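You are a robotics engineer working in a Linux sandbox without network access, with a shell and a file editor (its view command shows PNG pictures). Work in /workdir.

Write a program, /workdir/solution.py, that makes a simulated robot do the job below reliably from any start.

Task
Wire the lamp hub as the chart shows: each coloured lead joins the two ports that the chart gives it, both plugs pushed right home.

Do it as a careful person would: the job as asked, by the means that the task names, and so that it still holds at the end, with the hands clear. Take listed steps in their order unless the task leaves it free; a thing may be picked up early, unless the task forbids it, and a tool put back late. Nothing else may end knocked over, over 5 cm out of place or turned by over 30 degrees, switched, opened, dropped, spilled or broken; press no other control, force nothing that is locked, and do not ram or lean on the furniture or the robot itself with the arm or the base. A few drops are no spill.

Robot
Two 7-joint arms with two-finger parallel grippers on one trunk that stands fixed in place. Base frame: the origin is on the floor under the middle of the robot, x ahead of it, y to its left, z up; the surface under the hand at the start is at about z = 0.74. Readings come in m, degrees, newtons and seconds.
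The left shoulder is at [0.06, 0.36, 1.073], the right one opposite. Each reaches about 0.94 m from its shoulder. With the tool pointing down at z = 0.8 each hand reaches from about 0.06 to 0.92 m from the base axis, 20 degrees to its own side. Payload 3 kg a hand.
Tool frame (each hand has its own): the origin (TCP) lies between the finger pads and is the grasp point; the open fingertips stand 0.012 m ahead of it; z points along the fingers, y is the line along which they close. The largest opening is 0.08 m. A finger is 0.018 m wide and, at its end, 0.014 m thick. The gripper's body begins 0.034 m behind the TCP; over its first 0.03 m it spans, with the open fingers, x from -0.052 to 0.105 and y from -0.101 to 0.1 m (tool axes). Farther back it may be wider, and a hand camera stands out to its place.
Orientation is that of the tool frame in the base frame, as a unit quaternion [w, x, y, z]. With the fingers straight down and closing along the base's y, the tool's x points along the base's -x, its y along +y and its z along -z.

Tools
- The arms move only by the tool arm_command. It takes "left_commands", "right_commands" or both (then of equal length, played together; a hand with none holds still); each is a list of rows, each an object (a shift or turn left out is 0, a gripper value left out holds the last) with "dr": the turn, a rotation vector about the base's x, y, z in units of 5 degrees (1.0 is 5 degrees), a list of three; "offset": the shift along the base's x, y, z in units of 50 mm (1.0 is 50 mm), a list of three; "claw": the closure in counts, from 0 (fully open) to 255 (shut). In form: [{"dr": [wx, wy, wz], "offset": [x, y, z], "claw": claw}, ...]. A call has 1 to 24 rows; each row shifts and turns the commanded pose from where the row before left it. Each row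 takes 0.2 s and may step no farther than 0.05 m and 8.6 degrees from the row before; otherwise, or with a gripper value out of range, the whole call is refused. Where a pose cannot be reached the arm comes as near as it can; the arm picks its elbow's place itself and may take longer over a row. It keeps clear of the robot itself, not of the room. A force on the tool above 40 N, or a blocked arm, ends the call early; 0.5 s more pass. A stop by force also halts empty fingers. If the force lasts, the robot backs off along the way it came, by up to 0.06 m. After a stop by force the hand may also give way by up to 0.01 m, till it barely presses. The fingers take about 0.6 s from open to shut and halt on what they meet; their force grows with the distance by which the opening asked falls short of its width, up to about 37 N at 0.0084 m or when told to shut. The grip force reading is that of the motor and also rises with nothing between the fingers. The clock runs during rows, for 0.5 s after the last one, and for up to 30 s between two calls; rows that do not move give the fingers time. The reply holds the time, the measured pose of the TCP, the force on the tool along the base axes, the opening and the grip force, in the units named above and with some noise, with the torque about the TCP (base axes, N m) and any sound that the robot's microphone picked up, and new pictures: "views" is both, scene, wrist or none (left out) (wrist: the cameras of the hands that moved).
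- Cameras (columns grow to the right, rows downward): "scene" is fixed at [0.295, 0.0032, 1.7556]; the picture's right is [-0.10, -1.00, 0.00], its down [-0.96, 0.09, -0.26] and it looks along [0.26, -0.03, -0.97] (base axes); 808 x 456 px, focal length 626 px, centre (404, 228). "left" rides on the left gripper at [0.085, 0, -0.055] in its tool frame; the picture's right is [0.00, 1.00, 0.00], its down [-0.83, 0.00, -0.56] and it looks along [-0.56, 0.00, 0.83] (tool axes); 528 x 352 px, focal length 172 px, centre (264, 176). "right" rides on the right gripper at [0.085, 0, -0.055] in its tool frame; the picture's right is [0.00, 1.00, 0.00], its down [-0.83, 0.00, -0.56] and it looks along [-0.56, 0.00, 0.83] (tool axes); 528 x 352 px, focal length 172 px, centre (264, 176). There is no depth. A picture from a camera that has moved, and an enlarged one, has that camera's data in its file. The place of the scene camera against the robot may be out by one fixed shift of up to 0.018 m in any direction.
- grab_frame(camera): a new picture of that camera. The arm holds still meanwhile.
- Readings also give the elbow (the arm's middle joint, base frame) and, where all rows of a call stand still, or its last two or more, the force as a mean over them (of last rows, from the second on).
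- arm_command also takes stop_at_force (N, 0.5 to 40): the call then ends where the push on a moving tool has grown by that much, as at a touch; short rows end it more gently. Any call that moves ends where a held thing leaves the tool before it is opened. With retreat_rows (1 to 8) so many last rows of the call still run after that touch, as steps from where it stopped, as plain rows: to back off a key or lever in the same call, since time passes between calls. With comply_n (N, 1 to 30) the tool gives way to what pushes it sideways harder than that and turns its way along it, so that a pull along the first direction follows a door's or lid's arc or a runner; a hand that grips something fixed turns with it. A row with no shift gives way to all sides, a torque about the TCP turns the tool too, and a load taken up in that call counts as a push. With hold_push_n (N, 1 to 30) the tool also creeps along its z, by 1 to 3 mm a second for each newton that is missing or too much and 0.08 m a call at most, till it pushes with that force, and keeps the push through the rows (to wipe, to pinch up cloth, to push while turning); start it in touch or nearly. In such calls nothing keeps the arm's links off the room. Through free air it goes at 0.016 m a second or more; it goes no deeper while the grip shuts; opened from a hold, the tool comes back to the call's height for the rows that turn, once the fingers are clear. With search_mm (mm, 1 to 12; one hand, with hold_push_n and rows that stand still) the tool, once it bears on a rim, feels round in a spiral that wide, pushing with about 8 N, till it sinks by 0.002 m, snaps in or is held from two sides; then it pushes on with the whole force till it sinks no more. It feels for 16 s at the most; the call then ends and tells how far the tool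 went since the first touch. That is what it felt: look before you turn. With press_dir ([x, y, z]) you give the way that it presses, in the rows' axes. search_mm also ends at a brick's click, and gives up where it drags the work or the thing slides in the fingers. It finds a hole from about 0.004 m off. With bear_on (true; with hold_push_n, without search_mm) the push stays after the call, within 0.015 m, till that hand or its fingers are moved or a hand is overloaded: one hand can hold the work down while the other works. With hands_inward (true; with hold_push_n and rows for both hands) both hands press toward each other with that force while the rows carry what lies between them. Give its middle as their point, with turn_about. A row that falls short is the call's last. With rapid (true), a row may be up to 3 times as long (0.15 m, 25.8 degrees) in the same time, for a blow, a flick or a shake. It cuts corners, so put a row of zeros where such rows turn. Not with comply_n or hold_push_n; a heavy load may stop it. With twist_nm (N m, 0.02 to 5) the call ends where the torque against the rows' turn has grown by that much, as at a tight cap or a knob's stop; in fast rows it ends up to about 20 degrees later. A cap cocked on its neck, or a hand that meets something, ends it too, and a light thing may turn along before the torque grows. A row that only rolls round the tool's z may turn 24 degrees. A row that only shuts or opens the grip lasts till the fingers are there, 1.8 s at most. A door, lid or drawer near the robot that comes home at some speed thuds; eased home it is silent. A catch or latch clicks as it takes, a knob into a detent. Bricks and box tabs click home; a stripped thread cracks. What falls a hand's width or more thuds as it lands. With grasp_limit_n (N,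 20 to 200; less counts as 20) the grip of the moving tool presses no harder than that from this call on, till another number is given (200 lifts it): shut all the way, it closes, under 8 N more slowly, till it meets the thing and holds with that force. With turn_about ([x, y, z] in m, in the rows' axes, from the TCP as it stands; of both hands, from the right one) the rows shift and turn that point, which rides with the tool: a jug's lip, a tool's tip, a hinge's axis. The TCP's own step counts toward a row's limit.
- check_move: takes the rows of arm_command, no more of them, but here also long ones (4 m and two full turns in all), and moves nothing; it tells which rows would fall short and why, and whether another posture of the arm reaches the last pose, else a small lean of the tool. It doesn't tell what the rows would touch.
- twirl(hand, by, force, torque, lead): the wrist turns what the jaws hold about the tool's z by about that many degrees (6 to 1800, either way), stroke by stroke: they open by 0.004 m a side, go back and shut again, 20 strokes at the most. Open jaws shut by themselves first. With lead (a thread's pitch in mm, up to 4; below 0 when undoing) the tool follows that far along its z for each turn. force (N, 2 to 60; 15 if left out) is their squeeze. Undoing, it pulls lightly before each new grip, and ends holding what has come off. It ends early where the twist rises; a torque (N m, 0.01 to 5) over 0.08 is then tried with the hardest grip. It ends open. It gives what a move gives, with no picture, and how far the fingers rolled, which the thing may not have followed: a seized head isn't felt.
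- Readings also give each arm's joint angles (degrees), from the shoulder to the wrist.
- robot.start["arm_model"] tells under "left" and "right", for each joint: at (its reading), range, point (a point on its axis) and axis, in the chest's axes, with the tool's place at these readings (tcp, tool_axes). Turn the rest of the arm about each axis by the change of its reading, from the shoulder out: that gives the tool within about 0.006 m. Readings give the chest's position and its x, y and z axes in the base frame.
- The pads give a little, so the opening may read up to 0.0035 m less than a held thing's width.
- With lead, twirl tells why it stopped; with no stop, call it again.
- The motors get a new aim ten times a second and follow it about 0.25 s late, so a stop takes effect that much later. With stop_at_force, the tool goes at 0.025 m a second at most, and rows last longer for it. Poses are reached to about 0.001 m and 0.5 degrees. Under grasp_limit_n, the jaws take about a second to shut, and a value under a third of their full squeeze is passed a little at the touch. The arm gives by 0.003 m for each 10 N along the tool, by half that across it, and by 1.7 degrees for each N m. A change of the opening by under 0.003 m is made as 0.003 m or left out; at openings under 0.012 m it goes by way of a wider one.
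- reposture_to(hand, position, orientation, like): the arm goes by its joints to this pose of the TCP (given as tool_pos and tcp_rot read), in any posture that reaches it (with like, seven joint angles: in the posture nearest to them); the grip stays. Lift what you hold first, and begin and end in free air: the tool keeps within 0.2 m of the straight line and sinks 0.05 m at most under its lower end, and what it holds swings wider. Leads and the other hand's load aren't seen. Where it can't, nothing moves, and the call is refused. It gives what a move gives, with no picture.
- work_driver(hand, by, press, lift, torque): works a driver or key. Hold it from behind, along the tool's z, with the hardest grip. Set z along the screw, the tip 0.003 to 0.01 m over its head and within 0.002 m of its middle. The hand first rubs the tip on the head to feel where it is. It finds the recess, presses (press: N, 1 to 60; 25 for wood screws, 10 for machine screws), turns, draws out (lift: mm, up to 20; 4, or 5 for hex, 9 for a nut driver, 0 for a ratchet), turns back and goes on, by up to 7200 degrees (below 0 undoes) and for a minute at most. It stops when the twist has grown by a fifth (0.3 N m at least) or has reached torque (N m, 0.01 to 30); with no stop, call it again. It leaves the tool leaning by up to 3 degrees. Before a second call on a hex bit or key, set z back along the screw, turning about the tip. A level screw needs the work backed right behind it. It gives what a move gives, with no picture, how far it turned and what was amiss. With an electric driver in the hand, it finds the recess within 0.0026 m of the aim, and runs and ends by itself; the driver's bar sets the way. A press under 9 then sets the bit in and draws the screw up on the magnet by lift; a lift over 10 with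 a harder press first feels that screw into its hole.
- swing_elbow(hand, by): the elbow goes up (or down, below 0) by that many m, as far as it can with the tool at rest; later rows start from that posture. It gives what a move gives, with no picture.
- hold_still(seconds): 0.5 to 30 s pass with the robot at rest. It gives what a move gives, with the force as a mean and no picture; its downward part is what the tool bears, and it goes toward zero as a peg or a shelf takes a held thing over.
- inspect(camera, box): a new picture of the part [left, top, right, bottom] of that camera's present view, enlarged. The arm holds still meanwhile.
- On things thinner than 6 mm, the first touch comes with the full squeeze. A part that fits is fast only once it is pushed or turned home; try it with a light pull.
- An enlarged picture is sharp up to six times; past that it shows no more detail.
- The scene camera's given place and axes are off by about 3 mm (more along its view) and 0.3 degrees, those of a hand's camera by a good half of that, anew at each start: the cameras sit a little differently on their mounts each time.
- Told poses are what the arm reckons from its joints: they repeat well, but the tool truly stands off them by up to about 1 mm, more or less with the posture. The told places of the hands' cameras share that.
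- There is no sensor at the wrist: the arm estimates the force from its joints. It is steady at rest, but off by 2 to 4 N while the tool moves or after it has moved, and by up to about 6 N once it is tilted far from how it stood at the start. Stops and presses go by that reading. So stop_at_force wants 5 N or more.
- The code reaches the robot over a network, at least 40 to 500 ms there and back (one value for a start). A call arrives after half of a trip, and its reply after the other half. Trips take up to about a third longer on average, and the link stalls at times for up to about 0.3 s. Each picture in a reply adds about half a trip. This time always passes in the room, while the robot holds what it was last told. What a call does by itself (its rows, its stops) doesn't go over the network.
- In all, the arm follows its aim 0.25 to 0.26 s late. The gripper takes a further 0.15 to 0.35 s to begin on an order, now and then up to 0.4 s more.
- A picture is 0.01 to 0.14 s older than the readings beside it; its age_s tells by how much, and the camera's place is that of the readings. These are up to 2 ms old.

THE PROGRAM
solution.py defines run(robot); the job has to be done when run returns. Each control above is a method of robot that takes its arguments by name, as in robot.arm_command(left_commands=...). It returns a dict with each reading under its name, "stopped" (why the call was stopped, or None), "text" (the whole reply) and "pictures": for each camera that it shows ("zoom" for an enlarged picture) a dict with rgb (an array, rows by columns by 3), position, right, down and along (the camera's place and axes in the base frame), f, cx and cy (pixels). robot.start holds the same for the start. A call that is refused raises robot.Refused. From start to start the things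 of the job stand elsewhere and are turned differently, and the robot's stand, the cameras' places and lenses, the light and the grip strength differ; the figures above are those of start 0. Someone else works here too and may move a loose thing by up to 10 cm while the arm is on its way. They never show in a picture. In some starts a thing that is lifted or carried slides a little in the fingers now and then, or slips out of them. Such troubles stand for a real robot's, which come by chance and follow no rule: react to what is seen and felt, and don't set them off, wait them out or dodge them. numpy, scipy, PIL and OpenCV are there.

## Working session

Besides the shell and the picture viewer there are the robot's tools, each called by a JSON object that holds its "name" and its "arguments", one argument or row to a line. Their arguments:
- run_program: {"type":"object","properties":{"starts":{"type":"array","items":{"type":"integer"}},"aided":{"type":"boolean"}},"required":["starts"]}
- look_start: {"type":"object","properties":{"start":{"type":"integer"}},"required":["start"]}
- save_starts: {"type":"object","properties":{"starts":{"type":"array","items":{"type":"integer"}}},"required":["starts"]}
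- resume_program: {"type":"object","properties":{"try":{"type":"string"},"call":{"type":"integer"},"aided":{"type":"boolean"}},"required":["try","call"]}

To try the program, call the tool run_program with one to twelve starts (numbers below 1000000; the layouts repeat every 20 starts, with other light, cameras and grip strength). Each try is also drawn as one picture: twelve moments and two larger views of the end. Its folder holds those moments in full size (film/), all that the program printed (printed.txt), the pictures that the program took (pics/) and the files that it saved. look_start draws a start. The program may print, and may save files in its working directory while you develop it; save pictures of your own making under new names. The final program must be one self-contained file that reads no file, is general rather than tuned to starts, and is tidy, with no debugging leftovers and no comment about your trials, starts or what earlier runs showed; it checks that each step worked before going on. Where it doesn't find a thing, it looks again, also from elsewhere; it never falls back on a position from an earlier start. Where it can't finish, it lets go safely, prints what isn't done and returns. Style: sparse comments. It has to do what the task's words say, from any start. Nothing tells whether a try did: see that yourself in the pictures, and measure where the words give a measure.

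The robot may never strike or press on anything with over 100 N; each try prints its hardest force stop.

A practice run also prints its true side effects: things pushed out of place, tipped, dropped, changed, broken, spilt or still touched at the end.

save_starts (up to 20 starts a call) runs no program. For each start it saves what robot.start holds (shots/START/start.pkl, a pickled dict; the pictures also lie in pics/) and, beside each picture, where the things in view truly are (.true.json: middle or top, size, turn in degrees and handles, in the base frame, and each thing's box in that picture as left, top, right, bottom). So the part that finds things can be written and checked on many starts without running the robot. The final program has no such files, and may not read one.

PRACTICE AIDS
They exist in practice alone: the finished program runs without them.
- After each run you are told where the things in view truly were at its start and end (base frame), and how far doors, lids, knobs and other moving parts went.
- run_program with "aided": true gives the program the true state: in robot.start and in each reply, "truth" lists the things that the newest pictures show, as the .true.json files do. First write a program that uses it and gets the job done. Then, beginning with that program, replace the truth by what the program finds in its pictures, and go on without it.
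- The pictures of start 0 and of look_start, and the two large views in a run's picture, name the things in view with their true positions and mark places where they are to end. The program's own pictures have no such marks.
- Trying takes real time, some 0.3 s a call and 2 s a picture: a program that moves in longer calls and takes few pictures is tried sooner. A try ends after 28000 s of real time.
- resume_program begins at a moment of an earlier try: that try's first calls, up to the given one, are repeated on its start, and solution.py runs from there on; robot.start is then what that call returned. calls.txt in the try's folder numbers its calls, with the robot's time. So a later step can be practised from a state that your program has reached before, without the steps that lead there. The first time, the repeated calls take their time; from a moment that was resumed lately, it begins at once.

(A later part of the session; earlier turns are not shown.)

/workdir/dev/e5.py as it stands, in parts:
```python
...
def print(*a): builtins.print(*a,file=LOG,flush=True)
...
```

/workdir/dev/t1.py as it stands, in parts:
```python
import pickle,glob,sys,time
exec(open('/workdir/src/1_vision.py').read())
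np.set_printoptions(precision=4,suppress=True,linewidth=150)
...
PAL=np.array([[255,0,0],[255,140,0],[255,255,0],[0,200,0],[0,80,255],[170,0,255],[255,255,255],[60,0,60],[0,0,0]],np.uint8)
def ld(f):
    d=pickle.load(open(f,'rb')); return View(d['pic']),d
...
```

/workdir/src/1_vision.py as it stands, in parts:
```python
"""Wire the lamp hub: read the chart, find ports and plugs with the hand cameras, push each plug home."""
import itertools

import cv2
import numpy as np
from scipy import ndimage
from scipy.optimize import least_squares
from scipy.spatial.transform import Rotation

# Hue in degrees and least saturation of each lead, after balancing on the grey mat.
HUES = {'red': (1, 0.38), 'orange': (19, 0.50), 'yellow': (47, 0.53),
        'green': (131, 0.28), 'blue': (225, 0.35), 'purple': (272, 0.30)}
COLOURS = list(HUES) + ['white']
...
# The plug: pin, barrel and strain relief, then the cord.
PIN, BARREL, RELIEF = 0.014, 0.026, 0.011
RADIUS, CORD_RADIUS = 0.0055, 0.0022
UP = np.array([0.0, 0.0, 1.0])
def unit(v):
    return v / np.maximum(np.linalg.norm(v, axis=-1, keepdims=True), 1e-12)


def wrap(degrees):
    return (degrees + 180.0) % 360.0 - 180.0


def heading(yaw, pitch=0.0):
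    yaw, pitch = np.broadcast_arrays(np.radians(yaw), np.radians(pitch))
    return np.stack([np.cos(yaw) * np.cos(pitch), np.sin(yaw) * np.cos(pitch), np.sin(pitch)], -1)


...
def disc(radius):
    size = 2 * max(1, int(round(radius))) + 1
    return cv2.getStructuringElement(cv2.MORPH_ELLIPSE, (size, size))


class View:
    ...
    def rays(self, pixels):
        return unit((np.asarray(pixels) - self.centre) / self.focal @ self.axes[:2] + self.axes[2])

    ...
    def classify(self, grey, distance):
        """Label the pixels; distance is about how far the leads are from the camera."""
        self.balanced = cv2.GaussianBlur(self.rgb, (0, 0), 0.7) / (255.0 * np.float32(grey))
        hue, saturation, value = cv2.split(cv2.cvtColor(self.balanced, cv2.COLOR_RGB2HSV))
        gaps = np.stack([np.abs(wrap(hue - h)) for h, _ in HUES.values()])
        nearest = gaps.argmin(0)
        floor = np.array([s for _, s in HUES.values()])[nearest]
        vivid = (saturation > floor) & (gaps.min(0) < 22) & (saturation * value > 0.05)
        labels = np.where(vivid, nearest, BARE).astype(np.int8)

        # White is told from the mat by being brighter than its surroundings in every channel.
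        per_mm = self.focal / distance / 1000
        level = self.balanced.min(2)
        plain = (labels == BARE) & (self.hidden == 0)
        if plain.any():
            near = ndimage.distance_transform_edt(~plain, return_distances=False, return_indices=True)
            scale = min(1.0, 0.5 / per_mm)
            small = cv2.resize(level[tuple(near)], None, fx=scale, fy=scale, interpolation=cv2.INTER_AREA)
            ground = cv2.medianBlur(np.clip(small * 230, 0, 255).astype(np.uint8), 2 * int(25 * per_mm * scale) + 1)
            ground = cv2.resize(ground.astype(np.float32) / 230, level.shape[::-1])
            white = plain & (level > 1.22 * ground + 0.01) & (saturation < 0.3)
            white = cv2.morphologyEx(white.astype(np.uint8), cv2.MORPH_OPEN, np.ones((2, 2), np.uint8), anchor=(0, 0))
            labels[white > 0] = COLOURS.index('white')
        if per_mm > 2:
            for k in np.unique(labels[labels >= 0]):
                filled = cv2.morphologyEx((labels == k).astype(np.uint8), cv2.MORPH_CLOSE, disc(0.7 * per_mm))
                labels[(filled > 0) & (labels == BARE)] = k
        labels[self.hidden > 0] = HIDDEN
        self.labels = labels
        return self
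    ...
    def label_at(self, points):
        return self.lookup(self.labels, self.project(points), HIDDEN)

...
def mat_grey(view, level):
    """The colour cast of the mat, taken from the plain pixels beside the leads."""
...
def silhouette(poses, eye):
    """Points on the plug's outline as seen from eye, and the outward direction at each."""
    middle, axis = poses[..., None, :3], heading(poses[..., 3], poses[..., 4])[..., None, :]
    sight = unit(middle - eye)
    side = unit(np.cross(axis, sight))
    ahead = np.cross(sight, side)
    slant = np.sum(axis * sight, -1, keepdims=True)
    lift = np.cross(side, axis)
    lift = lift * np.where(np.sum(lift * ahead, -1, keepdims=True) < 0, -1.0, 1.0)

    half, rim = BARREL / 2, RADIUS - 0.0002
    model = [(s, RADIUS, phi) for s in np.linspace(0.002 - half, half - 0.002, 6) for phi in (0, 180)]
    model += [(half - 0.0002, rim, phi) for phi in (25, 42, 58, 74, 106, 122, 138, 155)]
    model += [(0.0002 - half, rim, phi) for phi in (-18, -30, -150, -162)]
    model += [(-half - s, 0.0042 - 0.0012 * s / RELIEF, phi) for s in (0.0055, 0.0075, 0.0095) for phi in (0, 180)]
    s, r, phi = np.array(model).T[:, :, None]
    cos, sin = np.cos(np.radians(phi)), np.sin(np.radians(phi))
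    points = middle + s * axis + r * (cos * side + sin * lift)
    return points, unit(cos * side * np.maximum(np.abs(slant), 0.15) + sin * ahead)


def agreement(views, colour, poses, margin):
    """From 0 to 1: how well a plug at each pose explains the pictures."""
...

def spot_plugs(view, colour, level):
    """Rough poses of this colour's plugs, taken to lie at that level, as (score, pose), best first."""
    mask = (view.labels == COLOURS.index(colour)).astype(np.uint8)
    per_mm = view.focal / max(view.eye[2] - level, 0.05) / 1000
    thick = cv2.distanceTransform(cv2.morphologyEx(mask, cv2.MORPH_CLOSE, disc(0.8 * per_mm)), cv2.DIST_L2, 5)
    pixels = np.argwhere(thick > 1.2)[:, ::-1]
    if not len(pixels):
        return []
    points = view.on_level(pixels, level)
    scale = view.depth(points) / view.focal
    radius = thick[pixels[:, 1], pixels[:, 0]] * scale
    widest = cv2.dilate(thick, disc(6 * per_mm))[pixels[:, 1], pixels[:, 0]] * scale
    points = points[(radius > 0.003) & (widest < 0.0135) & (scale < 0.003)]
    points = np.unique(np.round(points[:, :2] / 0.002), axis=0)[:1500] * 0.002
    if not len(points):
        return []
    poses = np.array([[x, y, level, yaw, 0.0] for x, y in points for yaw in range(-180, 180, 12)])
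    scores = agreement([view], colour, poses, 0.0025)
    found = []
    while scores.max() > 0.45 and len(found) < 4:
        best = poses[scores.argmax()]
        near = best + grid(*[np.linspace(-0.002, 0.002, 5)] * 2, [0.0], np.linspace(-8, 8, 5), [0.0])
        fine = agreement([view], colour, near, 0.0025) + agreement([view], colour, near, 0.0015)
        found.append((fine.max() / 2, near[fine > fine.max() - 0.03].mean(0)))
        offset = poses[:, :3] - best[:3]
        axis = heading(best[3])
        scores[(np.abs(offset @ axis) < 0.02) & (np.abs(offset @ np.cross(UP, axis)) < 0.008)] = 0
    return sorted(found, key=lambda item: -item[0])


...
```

View /workdir/v/c.png

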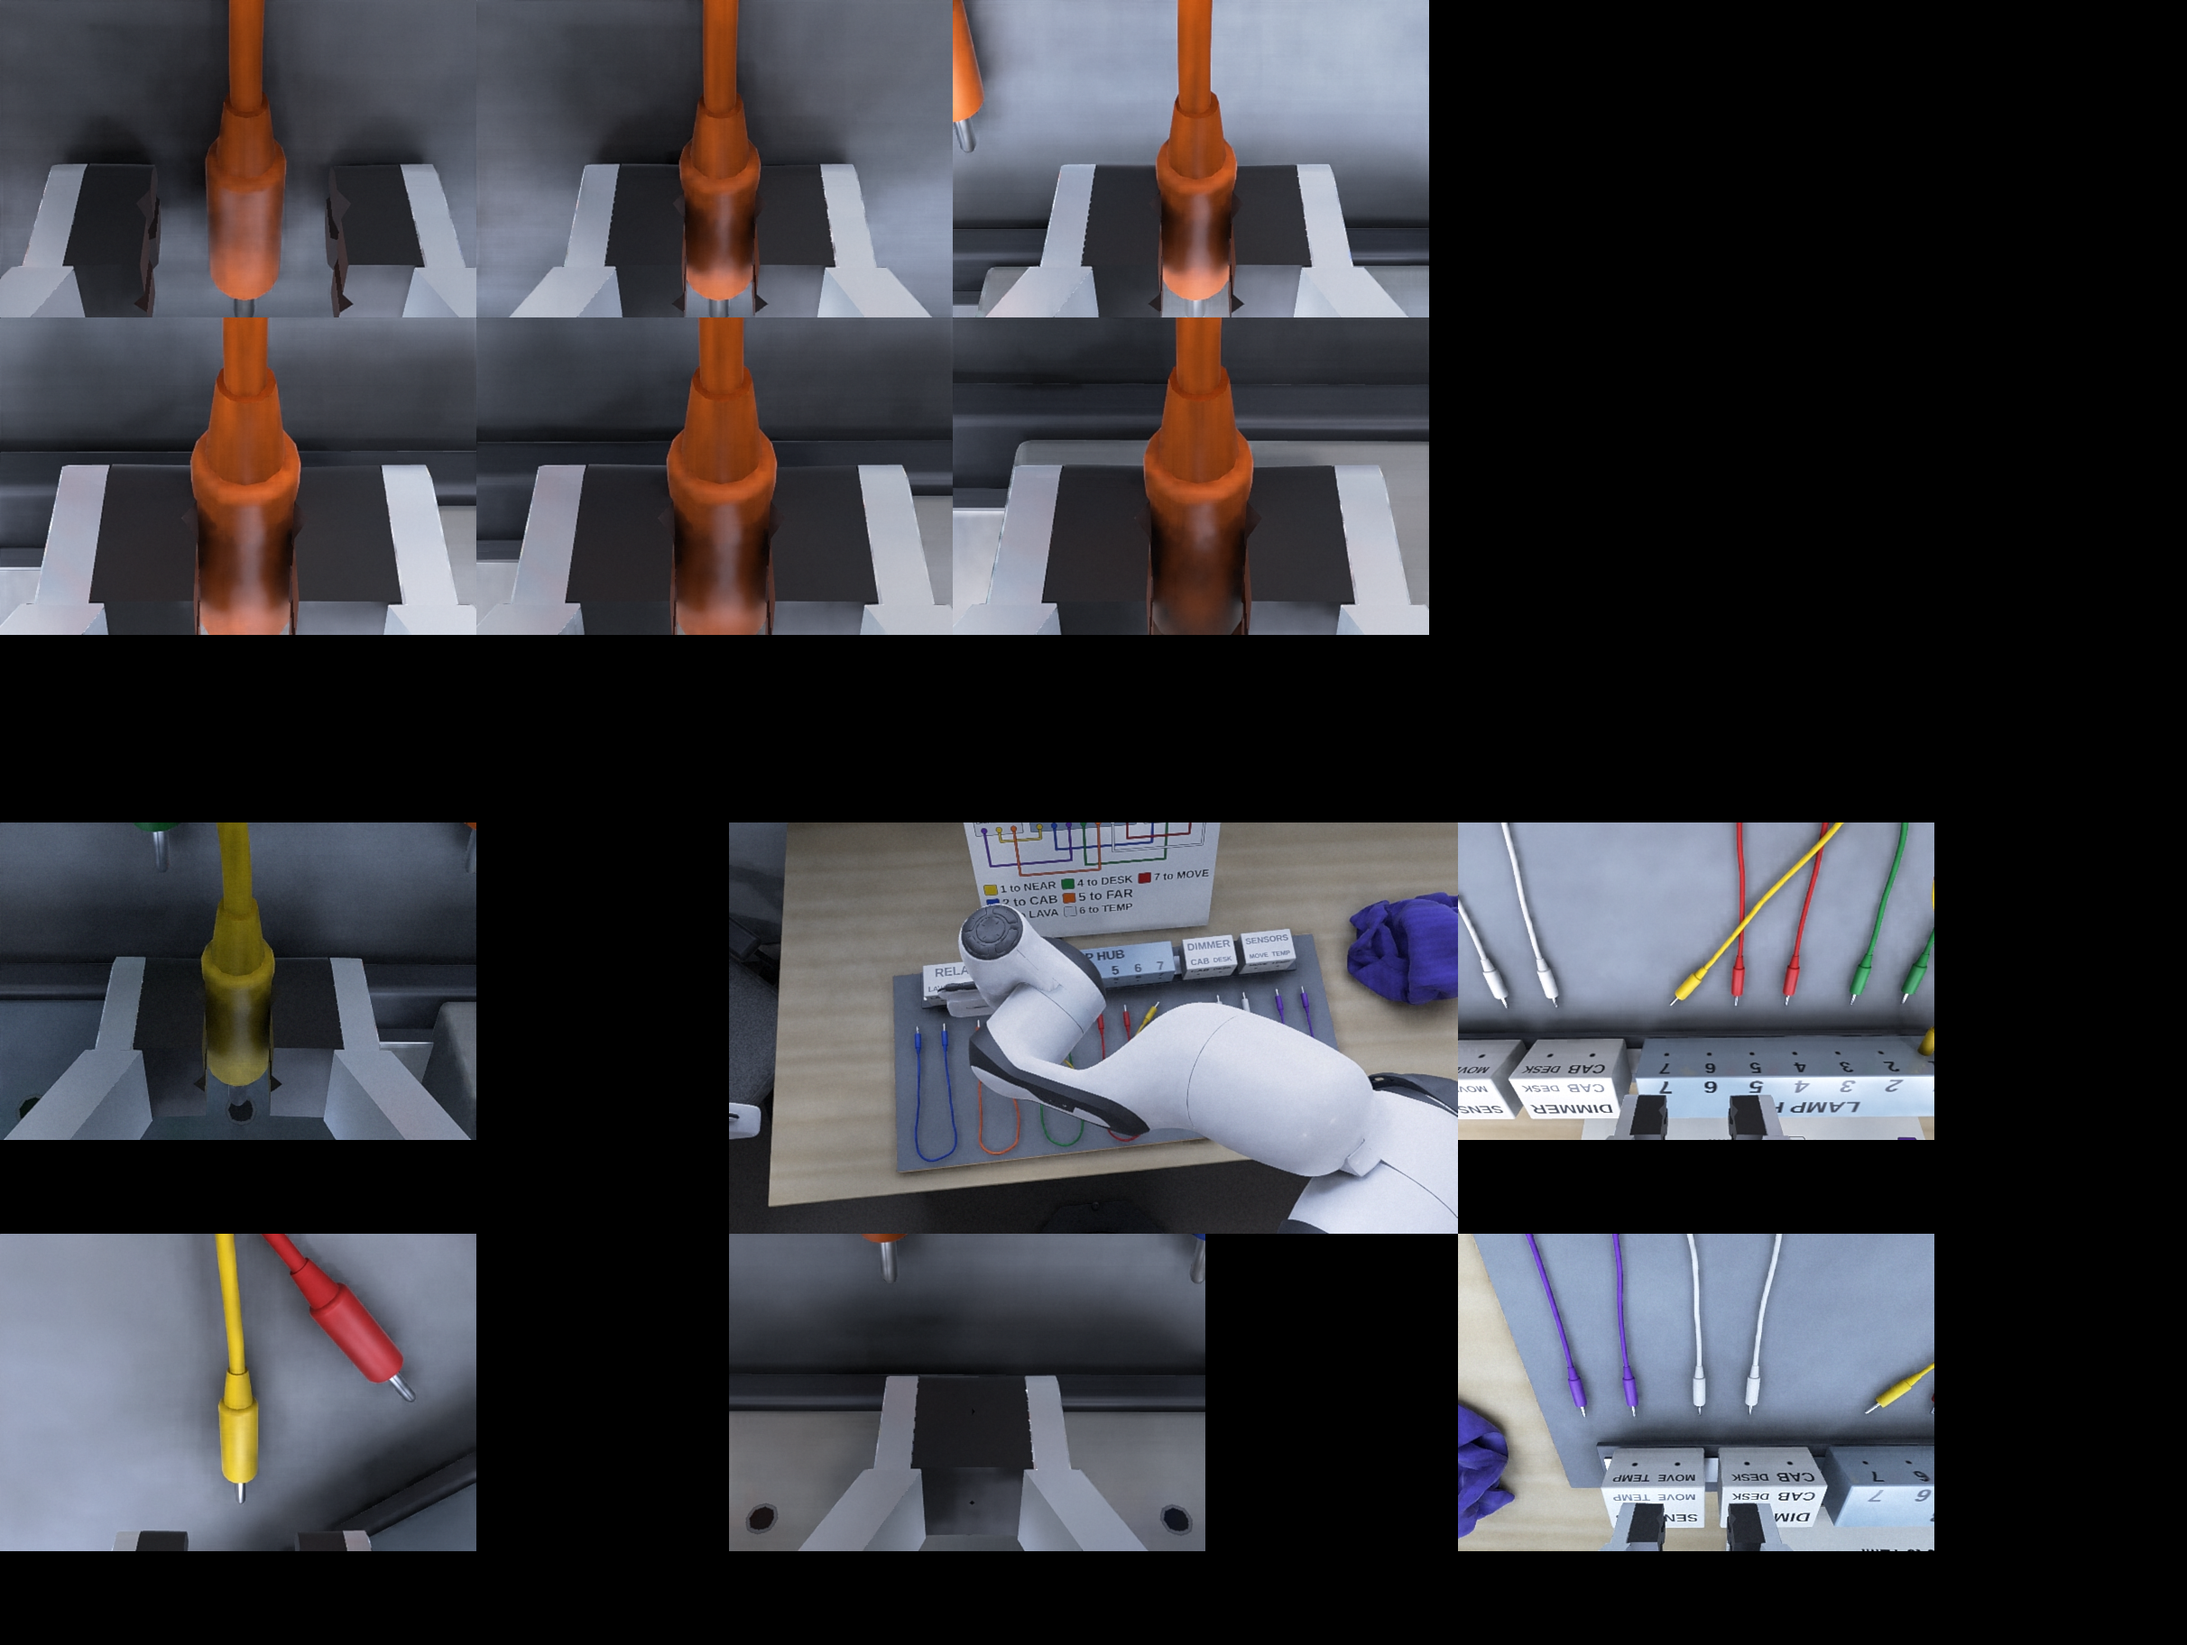

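```bash
cd /workdir; python - <<'E'
s=open('src/1_vision.py').read()
s=s.replace("PIN, BARREL, RELIEF = 0.014, 0.026, 0.011\nRADIUS, CORD_RADIUS = 0.0055, 0.0022","PIN, BARREL, RELIEF = 0.014, 0.0276, 0.010\nRADIUS = 0.0055")
s=s.replace("""    half, rim = BARREL / 2, RADIUS - 0.0002
    model = [(s, RADIUS, phi) for s in np.linspace(0.002 - half, half - 0.002, 6) for phi in (0, 180)]
    model += [(half - 0.0002, rim, phi) for phi in (25, 42, 58, 74, 106, 122, 138, 155)]
    model += [(0.0002 - half, rim, phi) for phi in (-18, -30, -150, -162)]
    model += [(-half - s, 0.0042 - 0.0012 * s / RELIEF, phi) for s in (0.0055, 0.0075, 0.0095) for phi in (0, 180)]
""","""    half, wall, rim = BARREL / 2, RADIUS - 0.0001, RADIUS - 0.0004
    model = [(s, wall, phi) for s in np.linspace(0.002 - half, half - 0.002, 6) for phi in (0, 180)]
    model += [(half - 0.0003, rim, phi) for phi in (25, 42, 58, 74, 106, 122, 138, 155)]
    model += [(0.0003 - half, rim, phi) for phi in (-18, -30, -150, -162)]
    model += [(-half - s, 0.004 - 0.00125 * s / RELIEF, phi) for s in (0.005, 0.007, 0.009) for phi in (0, 180)]
""")
s=s.replace("""        # White is told from the mat by being brighter than its surroundings in every channel.""","""        # White is told from the mat by being warmer, and brighter than its surroundings in every channel.""")
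s=s.replace("""            white = plain & (level > 1.22 * ground + 0.01) & (saturation < 0.3)
""","""            soft = cv2.GaussianBlur(self.balanced, (0, 0), 1.0)
            warm = soft[..., 0] > 1.035 * soft[..., 2]
            white = plain & warm & (level > 1.15 * ground + 0.01) & (saturation < 0.3)
""")
s=s.replace("""def spot_plugs(view, colour, level):""","""def tail_sign(view, colour, poses):
    \"\"\"From -1 to 1: whether the cord runs on behind each pose rather than ahead of it.\"\"\"
    axis = heading(poses[:, 3])[:, None, None]
    steps = np.array([0.019, 0.022, 0.025, 0.028, 0.031])[:, None, None]
    across = np.linspace(-0.003, 0.003, 5)[:, None] * np.cross(UP, axis)
    behind, ahead = [(view.label_at(poses[:, None, None, :3] + sign * steps * axis + across)
                      == COLOURS.index(colour)).any(2).mean(1) for sign in (-1, 1)]
    return behind - ahead


def spot_plugs(view, colour, level):""")
s=s.replace("""    scores = agreement([view], colour, poses, 0.0025)
    found = []""","""    scores = 0.8 * agreement([view], colour, poses, 0.0025) + 0.2 * tail_sign(view, colour, poses)
    found = []""")
s=s.replace("""        found.append((fine.max() / 2, near[fine > fine.max() - 0.03].mean(0)))""","""        fine = 0.4 * fine + 0.2 * tail_sign(view, colour, near)
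        found.append((fine.max(), near[fine > fine.max() - 0.015].mean(0)))""")
s+='''

def chart_dots(view):
    """Column, row and colour of the round marks in which the chart's coloured wires end."""
    dots = []
    for k, colour in enumerate(HUES):
        strength = view.strength(colour) / (view.balanced.max(2) + 0.05)
        mask = view.labels == k
        if mask.sum() < 50:
            continue
        mask &= strength > 0.7 * np.percentile(strength[mask], 95)
        thick = cv2.distanceTransform(mask.astype(np.uint8), cv2.DIST_L2, cv2.DIST_MASK_PRECISE)
        smooth = cv2.GaussianBlur(thick, (0, 0), 1.5)
        wire = np.median(smooth[mask & (smooth >= cv2.dilate(smooth, np.ones((1, 5))))])
        peaks = (smooth >= cv2.dilate(smooth, disc(6))) & (smooth > 1.4 * wire)
        dots += [(column, row, k) for row, column in np.argwhere(peaks)]
    return np.array(dots, float).reshape(-1, 3)


def read_chart(view, places):
    """The two ports of each colour, or None. places tells how far left each port is.

    The chart draws the ports to scale in one row; the two without a coloured dot take the white lead."""
    dots = chart_dots(view)
    for p, q in itertools.combinations(dots, 2):
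        if abs(p[0] - q[0]) < 100:
            continue
        along = unit(q[:2] - p[:2])
        row = dots[np.abs((dots[:, :2] - p[:2]) @ [along[1], -along[0]]) < 3]
        if sorted(row[:, 2]) != sorted(2 * list(range(len(HUES)))):
            continue
        row = row[np.argsort(-view.rays(row[:, :2])[:, 1])]
        seen = (row[:, :2] - row[:, :2].mean(0)) @ along
        fits = []
        for ports in itertools.combinations(range(len(places)), len(row)):
            u = places[list(ports)]
            terms = np.c_[np.ones(len(u)), seen, -seen * u]
            fits.append((np.abs(terms @ np.linalg.lstsq(terms, u, rcond=None)[0] - u).max(), ports))
        miss, ports = min(fits)
        if miss < 0.008:
            wiring = {colour: [port for port, dot in zip(ports, row) if dot[2] == k] for k, colour in enumerate(HUES)}
            return {**wiring, 'white': [port for port in range(len(places)) if port not in ports]}
    return None
'''
open('src/1_vision.py','w').write(s)
E
cat > dev/t3.py <<'E'
exec(open('/workdir/dev/t1.py').read().split("if __name__")[0])
U=np.array([300,260,220,150,110,70,30,-10,-50,-90,-160,-200,-265,-305])/1000
ims=[]
for R in sorted(glob.glob('/workdir/runs/00[67]_*')):
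    o=sorted(glob.glob(R+'/p001*'))[0]; G=mat_grey(ld(o)[0],0.75)
    for f in sorted(glob.glob(R+'/*chart*.pkl')):
        v=ld(f)[0].classify(G,0.3); t=time.time()
        d=chart_dots(v); print(f[14:],len(d),read_chart(v,U),round(time.time()-t,2))
        im=v.rgb.astype(np.uint8).copy()
        for x,y,k in d: cv2.circle(im,(int(x),int(y)),7,tuple(int(c) for c in PAL[int(k)]),1)
        ims.append(im)
Image.fromarray(np.vstack([np.hstack(ims[i:i+3]) for i in (0,3,12)])).save('/workdir/v/a.png')
E
python dev/t3.py
```

```text
006_start1/p004_chart.pkl 10 None 0.11
006_start1/p005_chart2.pkl 49 {'red': [9, 12], 'orange': [2, 7], 'yellow': [1, 3], 'green': [6, 11], 'blue': [4, 10], 'purple': [0, 5], 'white': [8, 13]} 0.12
006_start12/p004_chart.pkl 8 None 0.11
006_start12/p005_chart2.pkl 46 {'red': [9, 12], 'orange': [2, 7], 'yellow': [1, 3], 'green': [6, 11], 'blue': [4, 10], 'purple': [0, 5], 'white': [8, 13]} 0.11
006_start15/p004_chart.pkl 5 None 0.11
006_start15/p005_chart2.pkl 37 {'red': [9, 12], 'orange': [2, 7], 'yellow': [1, 3], 'green': [6, 11], 'blue': [4, 10], 'purple': [0, 5], 'white': [8, 13]} 0.12
006_start18/p004_chart.pkl 9 None 0.11
006_start18/p005_chart2.pkl 48 {'red': [9, 12], 'orange': [2, 7], 'yellow': [1, 3], 'green': [6, 11], 'blue': [4, 10], 'purple': [0, 5], 'white': [8, 13]} 0.11
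006_start8/p004_chart.pkl 3 None 0.11
006_start8/p005_chart2.pkl 23 None 0.11
006_start9/p004_chart.pkl 4 None 0.12
006_start9/p005_chart2.pkl 62 None 0.13
007_start1/p008_chart.pkl 32 {'red': [9, 12], 'orange': [2, 7], 'yellow': [1, 3], 'green': [6, 11], 'blue': [4, 10], 'purple': [0, 5], 'white': [8, 13]} 0.12
007_start10/p008_chart.pkl 11 None 0.12
007_start31/p008_chart.pkl 19 None 0.12
```

View /workdir/v/a.png

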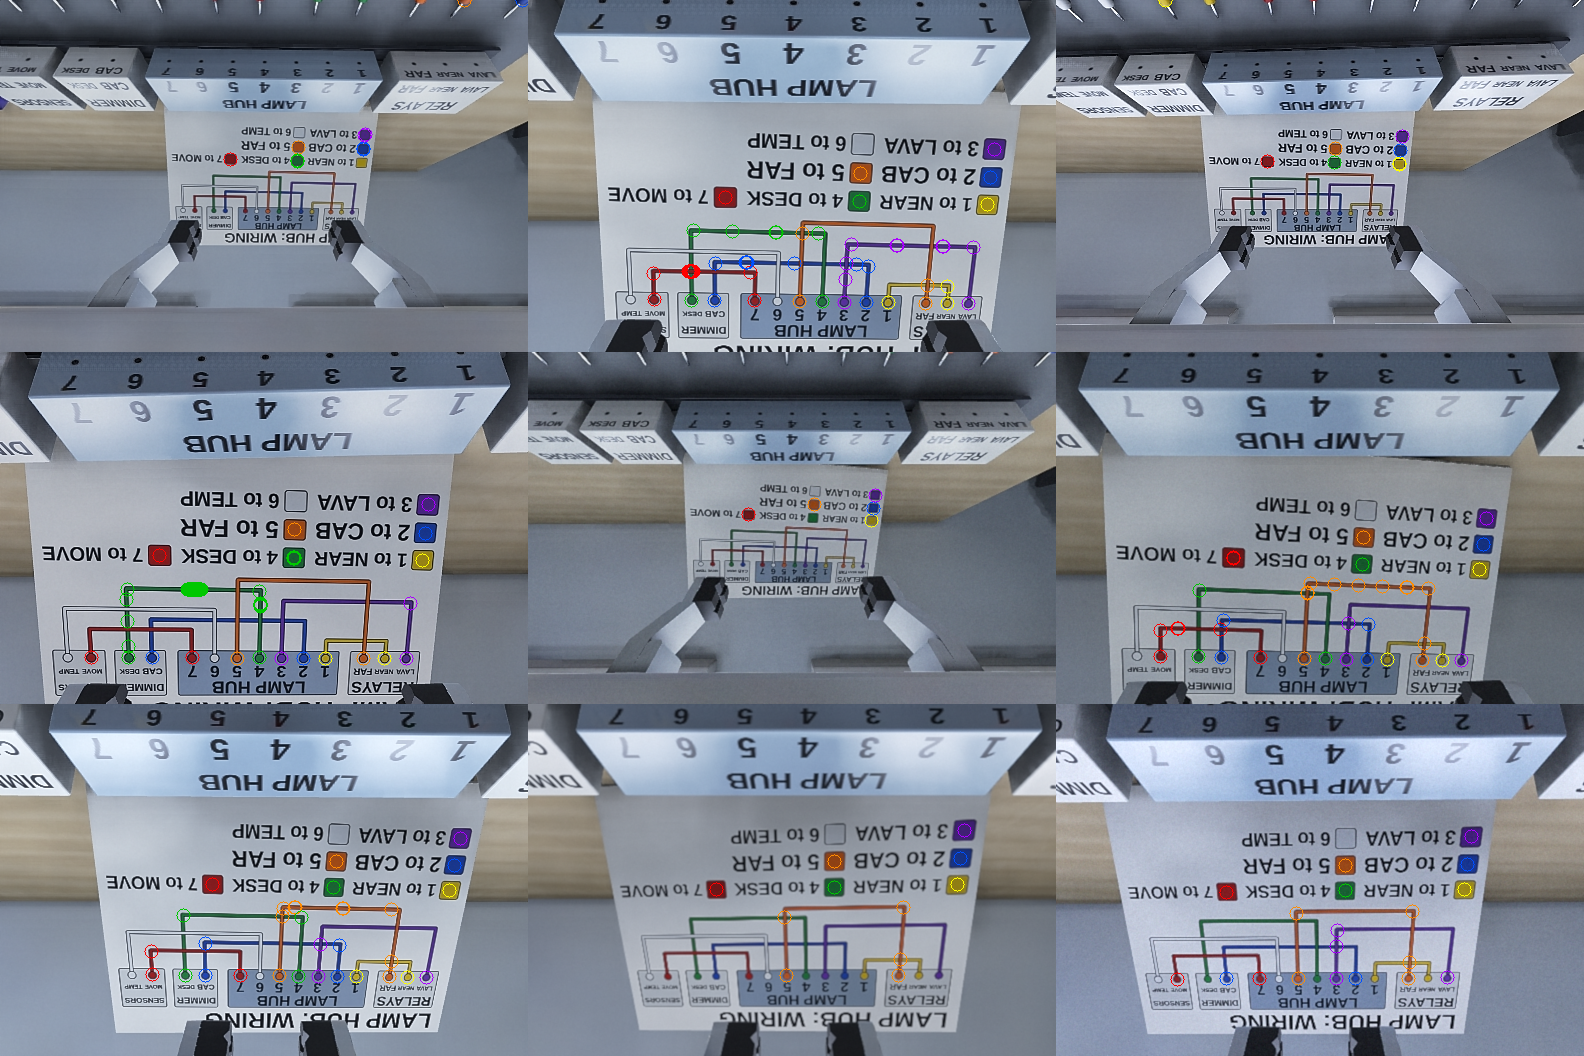

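```bash
cd /workdir; python - <<'E'
s=open('src/1_vision.py').read()
s=s[:s.index('def chart_dots(view):')]
s=s.replace("from scipy.optimize import least_squares\n","from scipy.optimize import least_squares\nfrom scipy.signal import find_peaks\n")
s=s.replace("import itertools\n","import itertools\nfrom collections import Counter\n")
s+='''def read_chart(view, places):
    """The two ports of each colour, or None; places tells how far left each port is.

    The chart draws the ports to scale in one row, so a line along that row crosses each coloured
    wire twice. The two ports left over take the white lead."""
    hue, saturation, value = cv2.split(cv2.cvtColor(view.balanced, cv2.COLOR_RGB2HSV))
    nearest = np.stack([np.abs(wrap(hue - h)) for h, _ in HUES.values()]).argmin(0)
    rows, columns = hue.shape
    across = np.arange(columns)
    choices = np.array(list(itertools.combinations(range(len(places)), 2 * len(HUES))))
    votes = Counter()
    for row, slope in itertools.product(range(rows), np.linspace(-0.06, 0.06, 7)):
        line = np.clip(np.round(row + slope * (across - columns / 2)).astype(int), 0, rows - 1), across
        peaks = find_peaks(ndimage.gaussian_filter1d(saturation[line], 1.0), height=0.25, prominence=0.17)[0]
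        peaks = peaks[value[line][peaks] > 0.12]
        peaks = peaks[np.argsort(-view.rays(np.c_[peaks, line[0][peaks]])[:, 1])]
        colours = nearest[line][peaks]
        if sorted(colours) != sorted(2 * list(range(len(HUES)))):
            continue
        misses = []
        for u in places[choices]:
            terms = np.c_[np.ones(len(u)), peaks, -peaks * u]
            misses.append(np.abs(terms @ np.linalg.lstsq(terms, u, rcond=None)[0] - u).max())
        if min(misses) < 0.008:
            takes = np.full(len(places), COLOURS.index('white'))
            takes[choices[np.argmin(misses)]] = colours
            votes[tuple(takes)] += 1
    if not votes or votes.most_common(1)[0][1] < max(3, 0.8 * sum(votes.values())):
        return None
    return [COLOURS[k] for k in votes.most_common(1)[0][0]]
'''
s=s.replace('"""The two ports of each colour, or None; places','"""The colour that each port takes, or None; places')
open('src/1_vision.py','w').write(s)
E
cat > dev/t3.py <<'E'
src=open('/workdir/src/1_vision.py').read().replace("    if not votes or","    print(list(votes.values()),end=' ')\n    if not votes or")
exec(open('/workdir/dev/t1.py').read().split("if __name__")[0]); exec(src)
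U=np.array([300,260,220,150,110,70,30,-10,-50,-90,-160,-200,-265,-305])/1000
for R in sorted(glob.glob('/workdir/runs/00[67]_*')):
    o=sorted(glob.glob(R+'/p001*'))[0]; G=mat_grey(ld(o)[0],0.75)
    for f in sorted(glob.glob(R+'/*chart*.pkl')):
        v=ld(f)[0].classify(G,0.3); t=time.time()
        r=read_chart(v,U);print(f[14:],r and ''.join(c[0] for c in r),round(time.time()-t,2))
E
python dev/t3.py; python dev/t1.py
```

```text
[7] 006_start1/p004_chart.pkl pyoybpgowrbgrw 0.19
[92] 006_start1/p005_chart2.pkl pyoybpgowrbgrw 0.34
[10] 006_start12/p004_chart.pkl pyoybpgowrbgrw 0.19
[102] 006_start12/p005_chart2.pkl pyoybpgowrbgrw 0.36
[3] 006_start15/p004_chart.pkl pyoybpgowrbgrw 0.17
[88] 006_start15/p005_chart2.pkl pyoybpgowrbgrw 0.34
[2] 006_start18/p004_chart.pkl None 0.17
[99] 006_start18/p005_chart2.pkl pyoybpgowrbgrw 0.35
[1] 006_start8/p004_chart.pkl None 0.17
[85] 006_start8/p005_chart2.pkl pyoybpgowrbgrw 0.33
[6] 006_start9/p004_chart.pkl pyoybpgowrbgrw 0.18
[97] 006_start9/p005_chart2.pkl pyoybpgowrbgrw 0.35
[81] 007_start1/p008_chart.pkl pyoybpgowrbgrw 0.32
[32] 007_start10/p008_chart.pkl pyoybpgowrbgrw 0.23
[73] 007_start31/p008_chart.pkl pyoybpgowrbgrw 0.31
10 l [0.9312 1.     1.1398] [('white', [(np.float64(0.85), [0.704, -0.295, 90.667]), (np.float64(0.81), [0.702, 0.14, -105.778]), (np.float64(0.79), [0.652, -0.103, 82.0]), (np.float64(0.77), [0.649, 0.14, -83.0])]), ('purple', []), ('yellow', [(np.float64(0.99), [0.517, -0.197, 0.0]), (np.float64(0.96), [0.517, -0.15, -0.8]), (np.float64(0.63), [0.354, -0.142, -184.0])]), ('green', [(np.float64(1.0), [0.518, 0.021, 0.0]), (np.float64(1.0), [0.518, 0.069, 0.8]), (np.float64(0.57), [0.314, 0.033, 130.667]), (np.float64(0.55), [0.498, 0.067, -169.778])])] 0.628838300704956
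10 r [0.9616 1.     1.1231] [('white', [(np.float64(0.92), [0.522, -0.312, 0.0]), (np.float64(0.91), [0.522, -0.265, 0.0]), (np.float64(0.88), [0.649, -0.286, -88.0]), (np.float64(0.85), [0.656, -0.058, -86.0])]), ('purple', [(np.float64(1.0), [0.52, -0.42, 0.0]), (np.float64(1.0), [0.521, -0.373, -1.0]), (np.float64(0.75), [0.669, -0.547, 136.0]), (np.float64(0.73), [0.597, -0.53, 96.0])]), ('yellow', [(np.float64(1.0), [0.521, -0.202, 0.0]), (np.float64(1.0), [0.521, -0.154, 0.0])]), ('green', [(np.float64(1.0), [0.521, 0.017, 1.6]), (np.float64(0.99), [0.521, 0.064, 1.333]), (np.float64(0.71), [0.348, 0.006, -184.0]), (np.float64(0.65), [0.449, 0.066, -184.0])])] 0.9471738338470459
[[ 0.5815  0.5816  0.5815  0.5814  0.5813  0.5812  0.5812  0.5811  0.5812  0.5812]
 [ 0.2336  0.1938  0.1538  0.0838  0.0438  0.0038 -0.0363 -0.0763 -0.1165 -0.1566]
 [ 0.7849  0.7847  0.7846  0.7844  0.7845  0.7844  0.7844  0.7842  0.7839  0.7837]] 0.20690250396728516
[[ 0.5839  0.5839  0.5839  0.5839  0.584   0.5839  0.5838  0.5836  0.5834  0.5833]
 [ 0.0426  0.0028 -0.0371 -0.077  -0.1171 -0.1571 -0.2271 -0.2671 -0.332  -0.3719]
 [ 0.784   0.7839  0.7838  0.7835  0.7834  0.7835  0.7834  0.7835  0.7835  0.7837]] 0.28012800216674805
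white [ 0.5224 -0.2628  0.7532 -0.2326 -0.132 ] 0.17194485664367676 0.8777777777777778 0.8777777777777778
6920 0.05465555191040039
purple [ 0.5224 -0.3728  0.7527 -0.3442 -0.0773] 0.20344233512878418 0.9666666666666667 1.0
5194 0.04860377311706543
31 l [0.9227 1.     1.1899] [('white', [(np.float64(0.77), [0.801, 0.245, -183.0]), (np.float64(0.73), [0.792, 0.383, 85.0]), (np.float64(0.68), [0.816, 0.254, -92.0]), (np.float64(0.68), [0.792, -0.192, -98.0])]), ('purple', []), ('yellow', [(np.float64(1.0), [0.663, -0.037, -2.0]), (np.float64(0.97), [0.663, -0.084, -1.333]), (np.float64(0.63), [0.599, -0.086, -176.0]), (np.float64(0.63), [0.502, -0.031, -174.667])]), ('green', [(np.float64(1.0), [0.662, 0.134, 1.6]), (np.float64(1.0), [0.663, 0.181, -1.333]), (np.float64(0.57), [0.641, 0.136, 168.0])])] 0.5033938884735107
31 r [0.9266 1.     1.1551] [('white', [(np.float64(0.95), [0.666, -0.195, 0.0]), (np.float64(0.93), [0.798, 0.058, -85.333]), (np.float64(0.91), [0.666, -0.147, 0.0]), (np.float64(0.89), [0.799, 0.106, 86.667])]), ('purple', [(np.float64(1.0), [0.664, -0.302, 0.667]), (np.float64(1.0), [0.664, -0.255, 0.0]), (np.float64(0.89), [0.65, -0.517, -106.4]), (np.float64(0.79), [0.764, -0.58, -179.0])]), ('yellow', [(np.float64(0.99), [0.664, -0.084, 0.0]), (np.float64(0.96), [0.663, -0.036, 1.333])]), ('green', [(np.float64(1.0), [0.664, 0.136, 2.0]), (np.float64(1.0), [0.663, 0.183, -1.0]), (np.float64(0.71), [0.498, 0.126, -184.0]), (np.float64(0.65), [0.6, 0.184, -180.0])])] 0.9226317405700684
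[[ 0.7262  0.7262  0.7263  0.7266  0.7267  0.7267  0.7268  0.7271  0.7272  0.7272]
 [ 0.3474  0.3074  0.2673  0.1973  0.1573  0.1172  0.0773  0.0373 -0.0027 -0.0426]
 [ 0.7832  0.7835  0.7835  0.7835  0.7836  0.7836  0.7837  0.7835  0.7834  0.7837]] 0.19958019256591797
[[ 0.7256  0.7257  0.7258  0.7264  0.7264  0.7267  0.727   0.7271  0.7274  0.7279]
 [ 0.1597  0.1199  0.0799  0.0402  0.0001 -0.0398 -0.1099 -0.15   -0.215  -0.2552]
 [ 0.7852  0.7851  0.785   0.7843  0.7845  0.7843  0.7841  0.784   0.7841  0.7837]] 0.21779537200927734
white [ 0.6661 -0.1463  0.7542  0.0075 -0.2622] 0.20395660400390625 0.8666666666666667 0.8222222222222222
7689 0.049638986587524414
purple [ 0.6665 -0.2563  0.7538  0.0708 -1.4307] 0.16658568382263184 0.9444444444444444 1.0
5996 0.050752878189086914
1 l [0.9153 1.     1.1537] [('white', [(np.float64(0.81), [0.753, 0.215, -179.0]), (np.float64(0.79), [0.742, 0.223, -86.667]), (np.float64(0.77), [0.746, -0.016, 76.0]), (np.float64(0.73), [0.746, 0.253, 68.0])]), ('purple', []), ('yellow', [(np.float64(1.0), [0.609, -0.066, -2.0]), (np.float64(0.99), [0.609, -0.114, 0.0]), (np.float64(0.65), [0.437, -0.056, -182.0]), (np.float64(0.63), [0.538, -0.114, -178.667])]), ('green', [(np.float64(1.0), [0.611, 0.104, -1.6]), (np.float64(1.0), [0.612, 0.151, -1.333]), (np.float64(0.57), [0.592, 0.103, -170.0]), (np.float64(0.51), [0.592, 0.154, 167.429])])] 0.44318556785583496
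1 r [0.9524 1.     1.1424] [('white', [(np.float64(0.95), [0.613, -0.182, 0.0]), (np.float64(0.95), [0.613, -0.23, -2.0]), (np.float64(0.87), [0.742, -0.203, -87.333]), (np.float64(0.83), [0.751, 0.261, 82.667])]), ('purple', [(np.float64(1.0), [0.612, -0.338, -2.0]), (np.float64(1.0), [0.613, -0.291, -1.5]), (np.float64(0.68), [0.673, -0.418, 16.0]), (np.float64(0.67), [0.689, -0.49, -12.0])]), ('yellow', [(np.float64(1.0), [0.613, -0.119, -2.0]), (np.float64(1.0), [0.613, -0.071, -2.0]), (np.float64(0.57), [0.592, -0.069, 172.0]), (np.float64(0.55), [0.592, -0.117, 169.143])]), ('green', [(np.float64(1.0), [0.616, 0.101, 0.0]), (np.float64(1.0), [0.616, 0.149, -0.667]), (np.float64(0.73), [0.444, 0.092, -185.333]), (np.float64(0.57), [0.595, 0.104, 169.143])])] 0.9874546527862549
[[ 0.6781  0.6773  0.6771  0.6763  0.6761  0.6756  0.6751  0.6747  0.6742  0.6737]
 [ 0.3172  0.277   0.2368  0.1665  0.1264  0.0864  0.0464  0.0064 -0.0335 -0.0732]
 [ 0.7821  0.7829  0.7828  0.7832  0.7831  0.7831  0.7831  0.7836  0.7837  0.7839]] 0.1469409465789795
```

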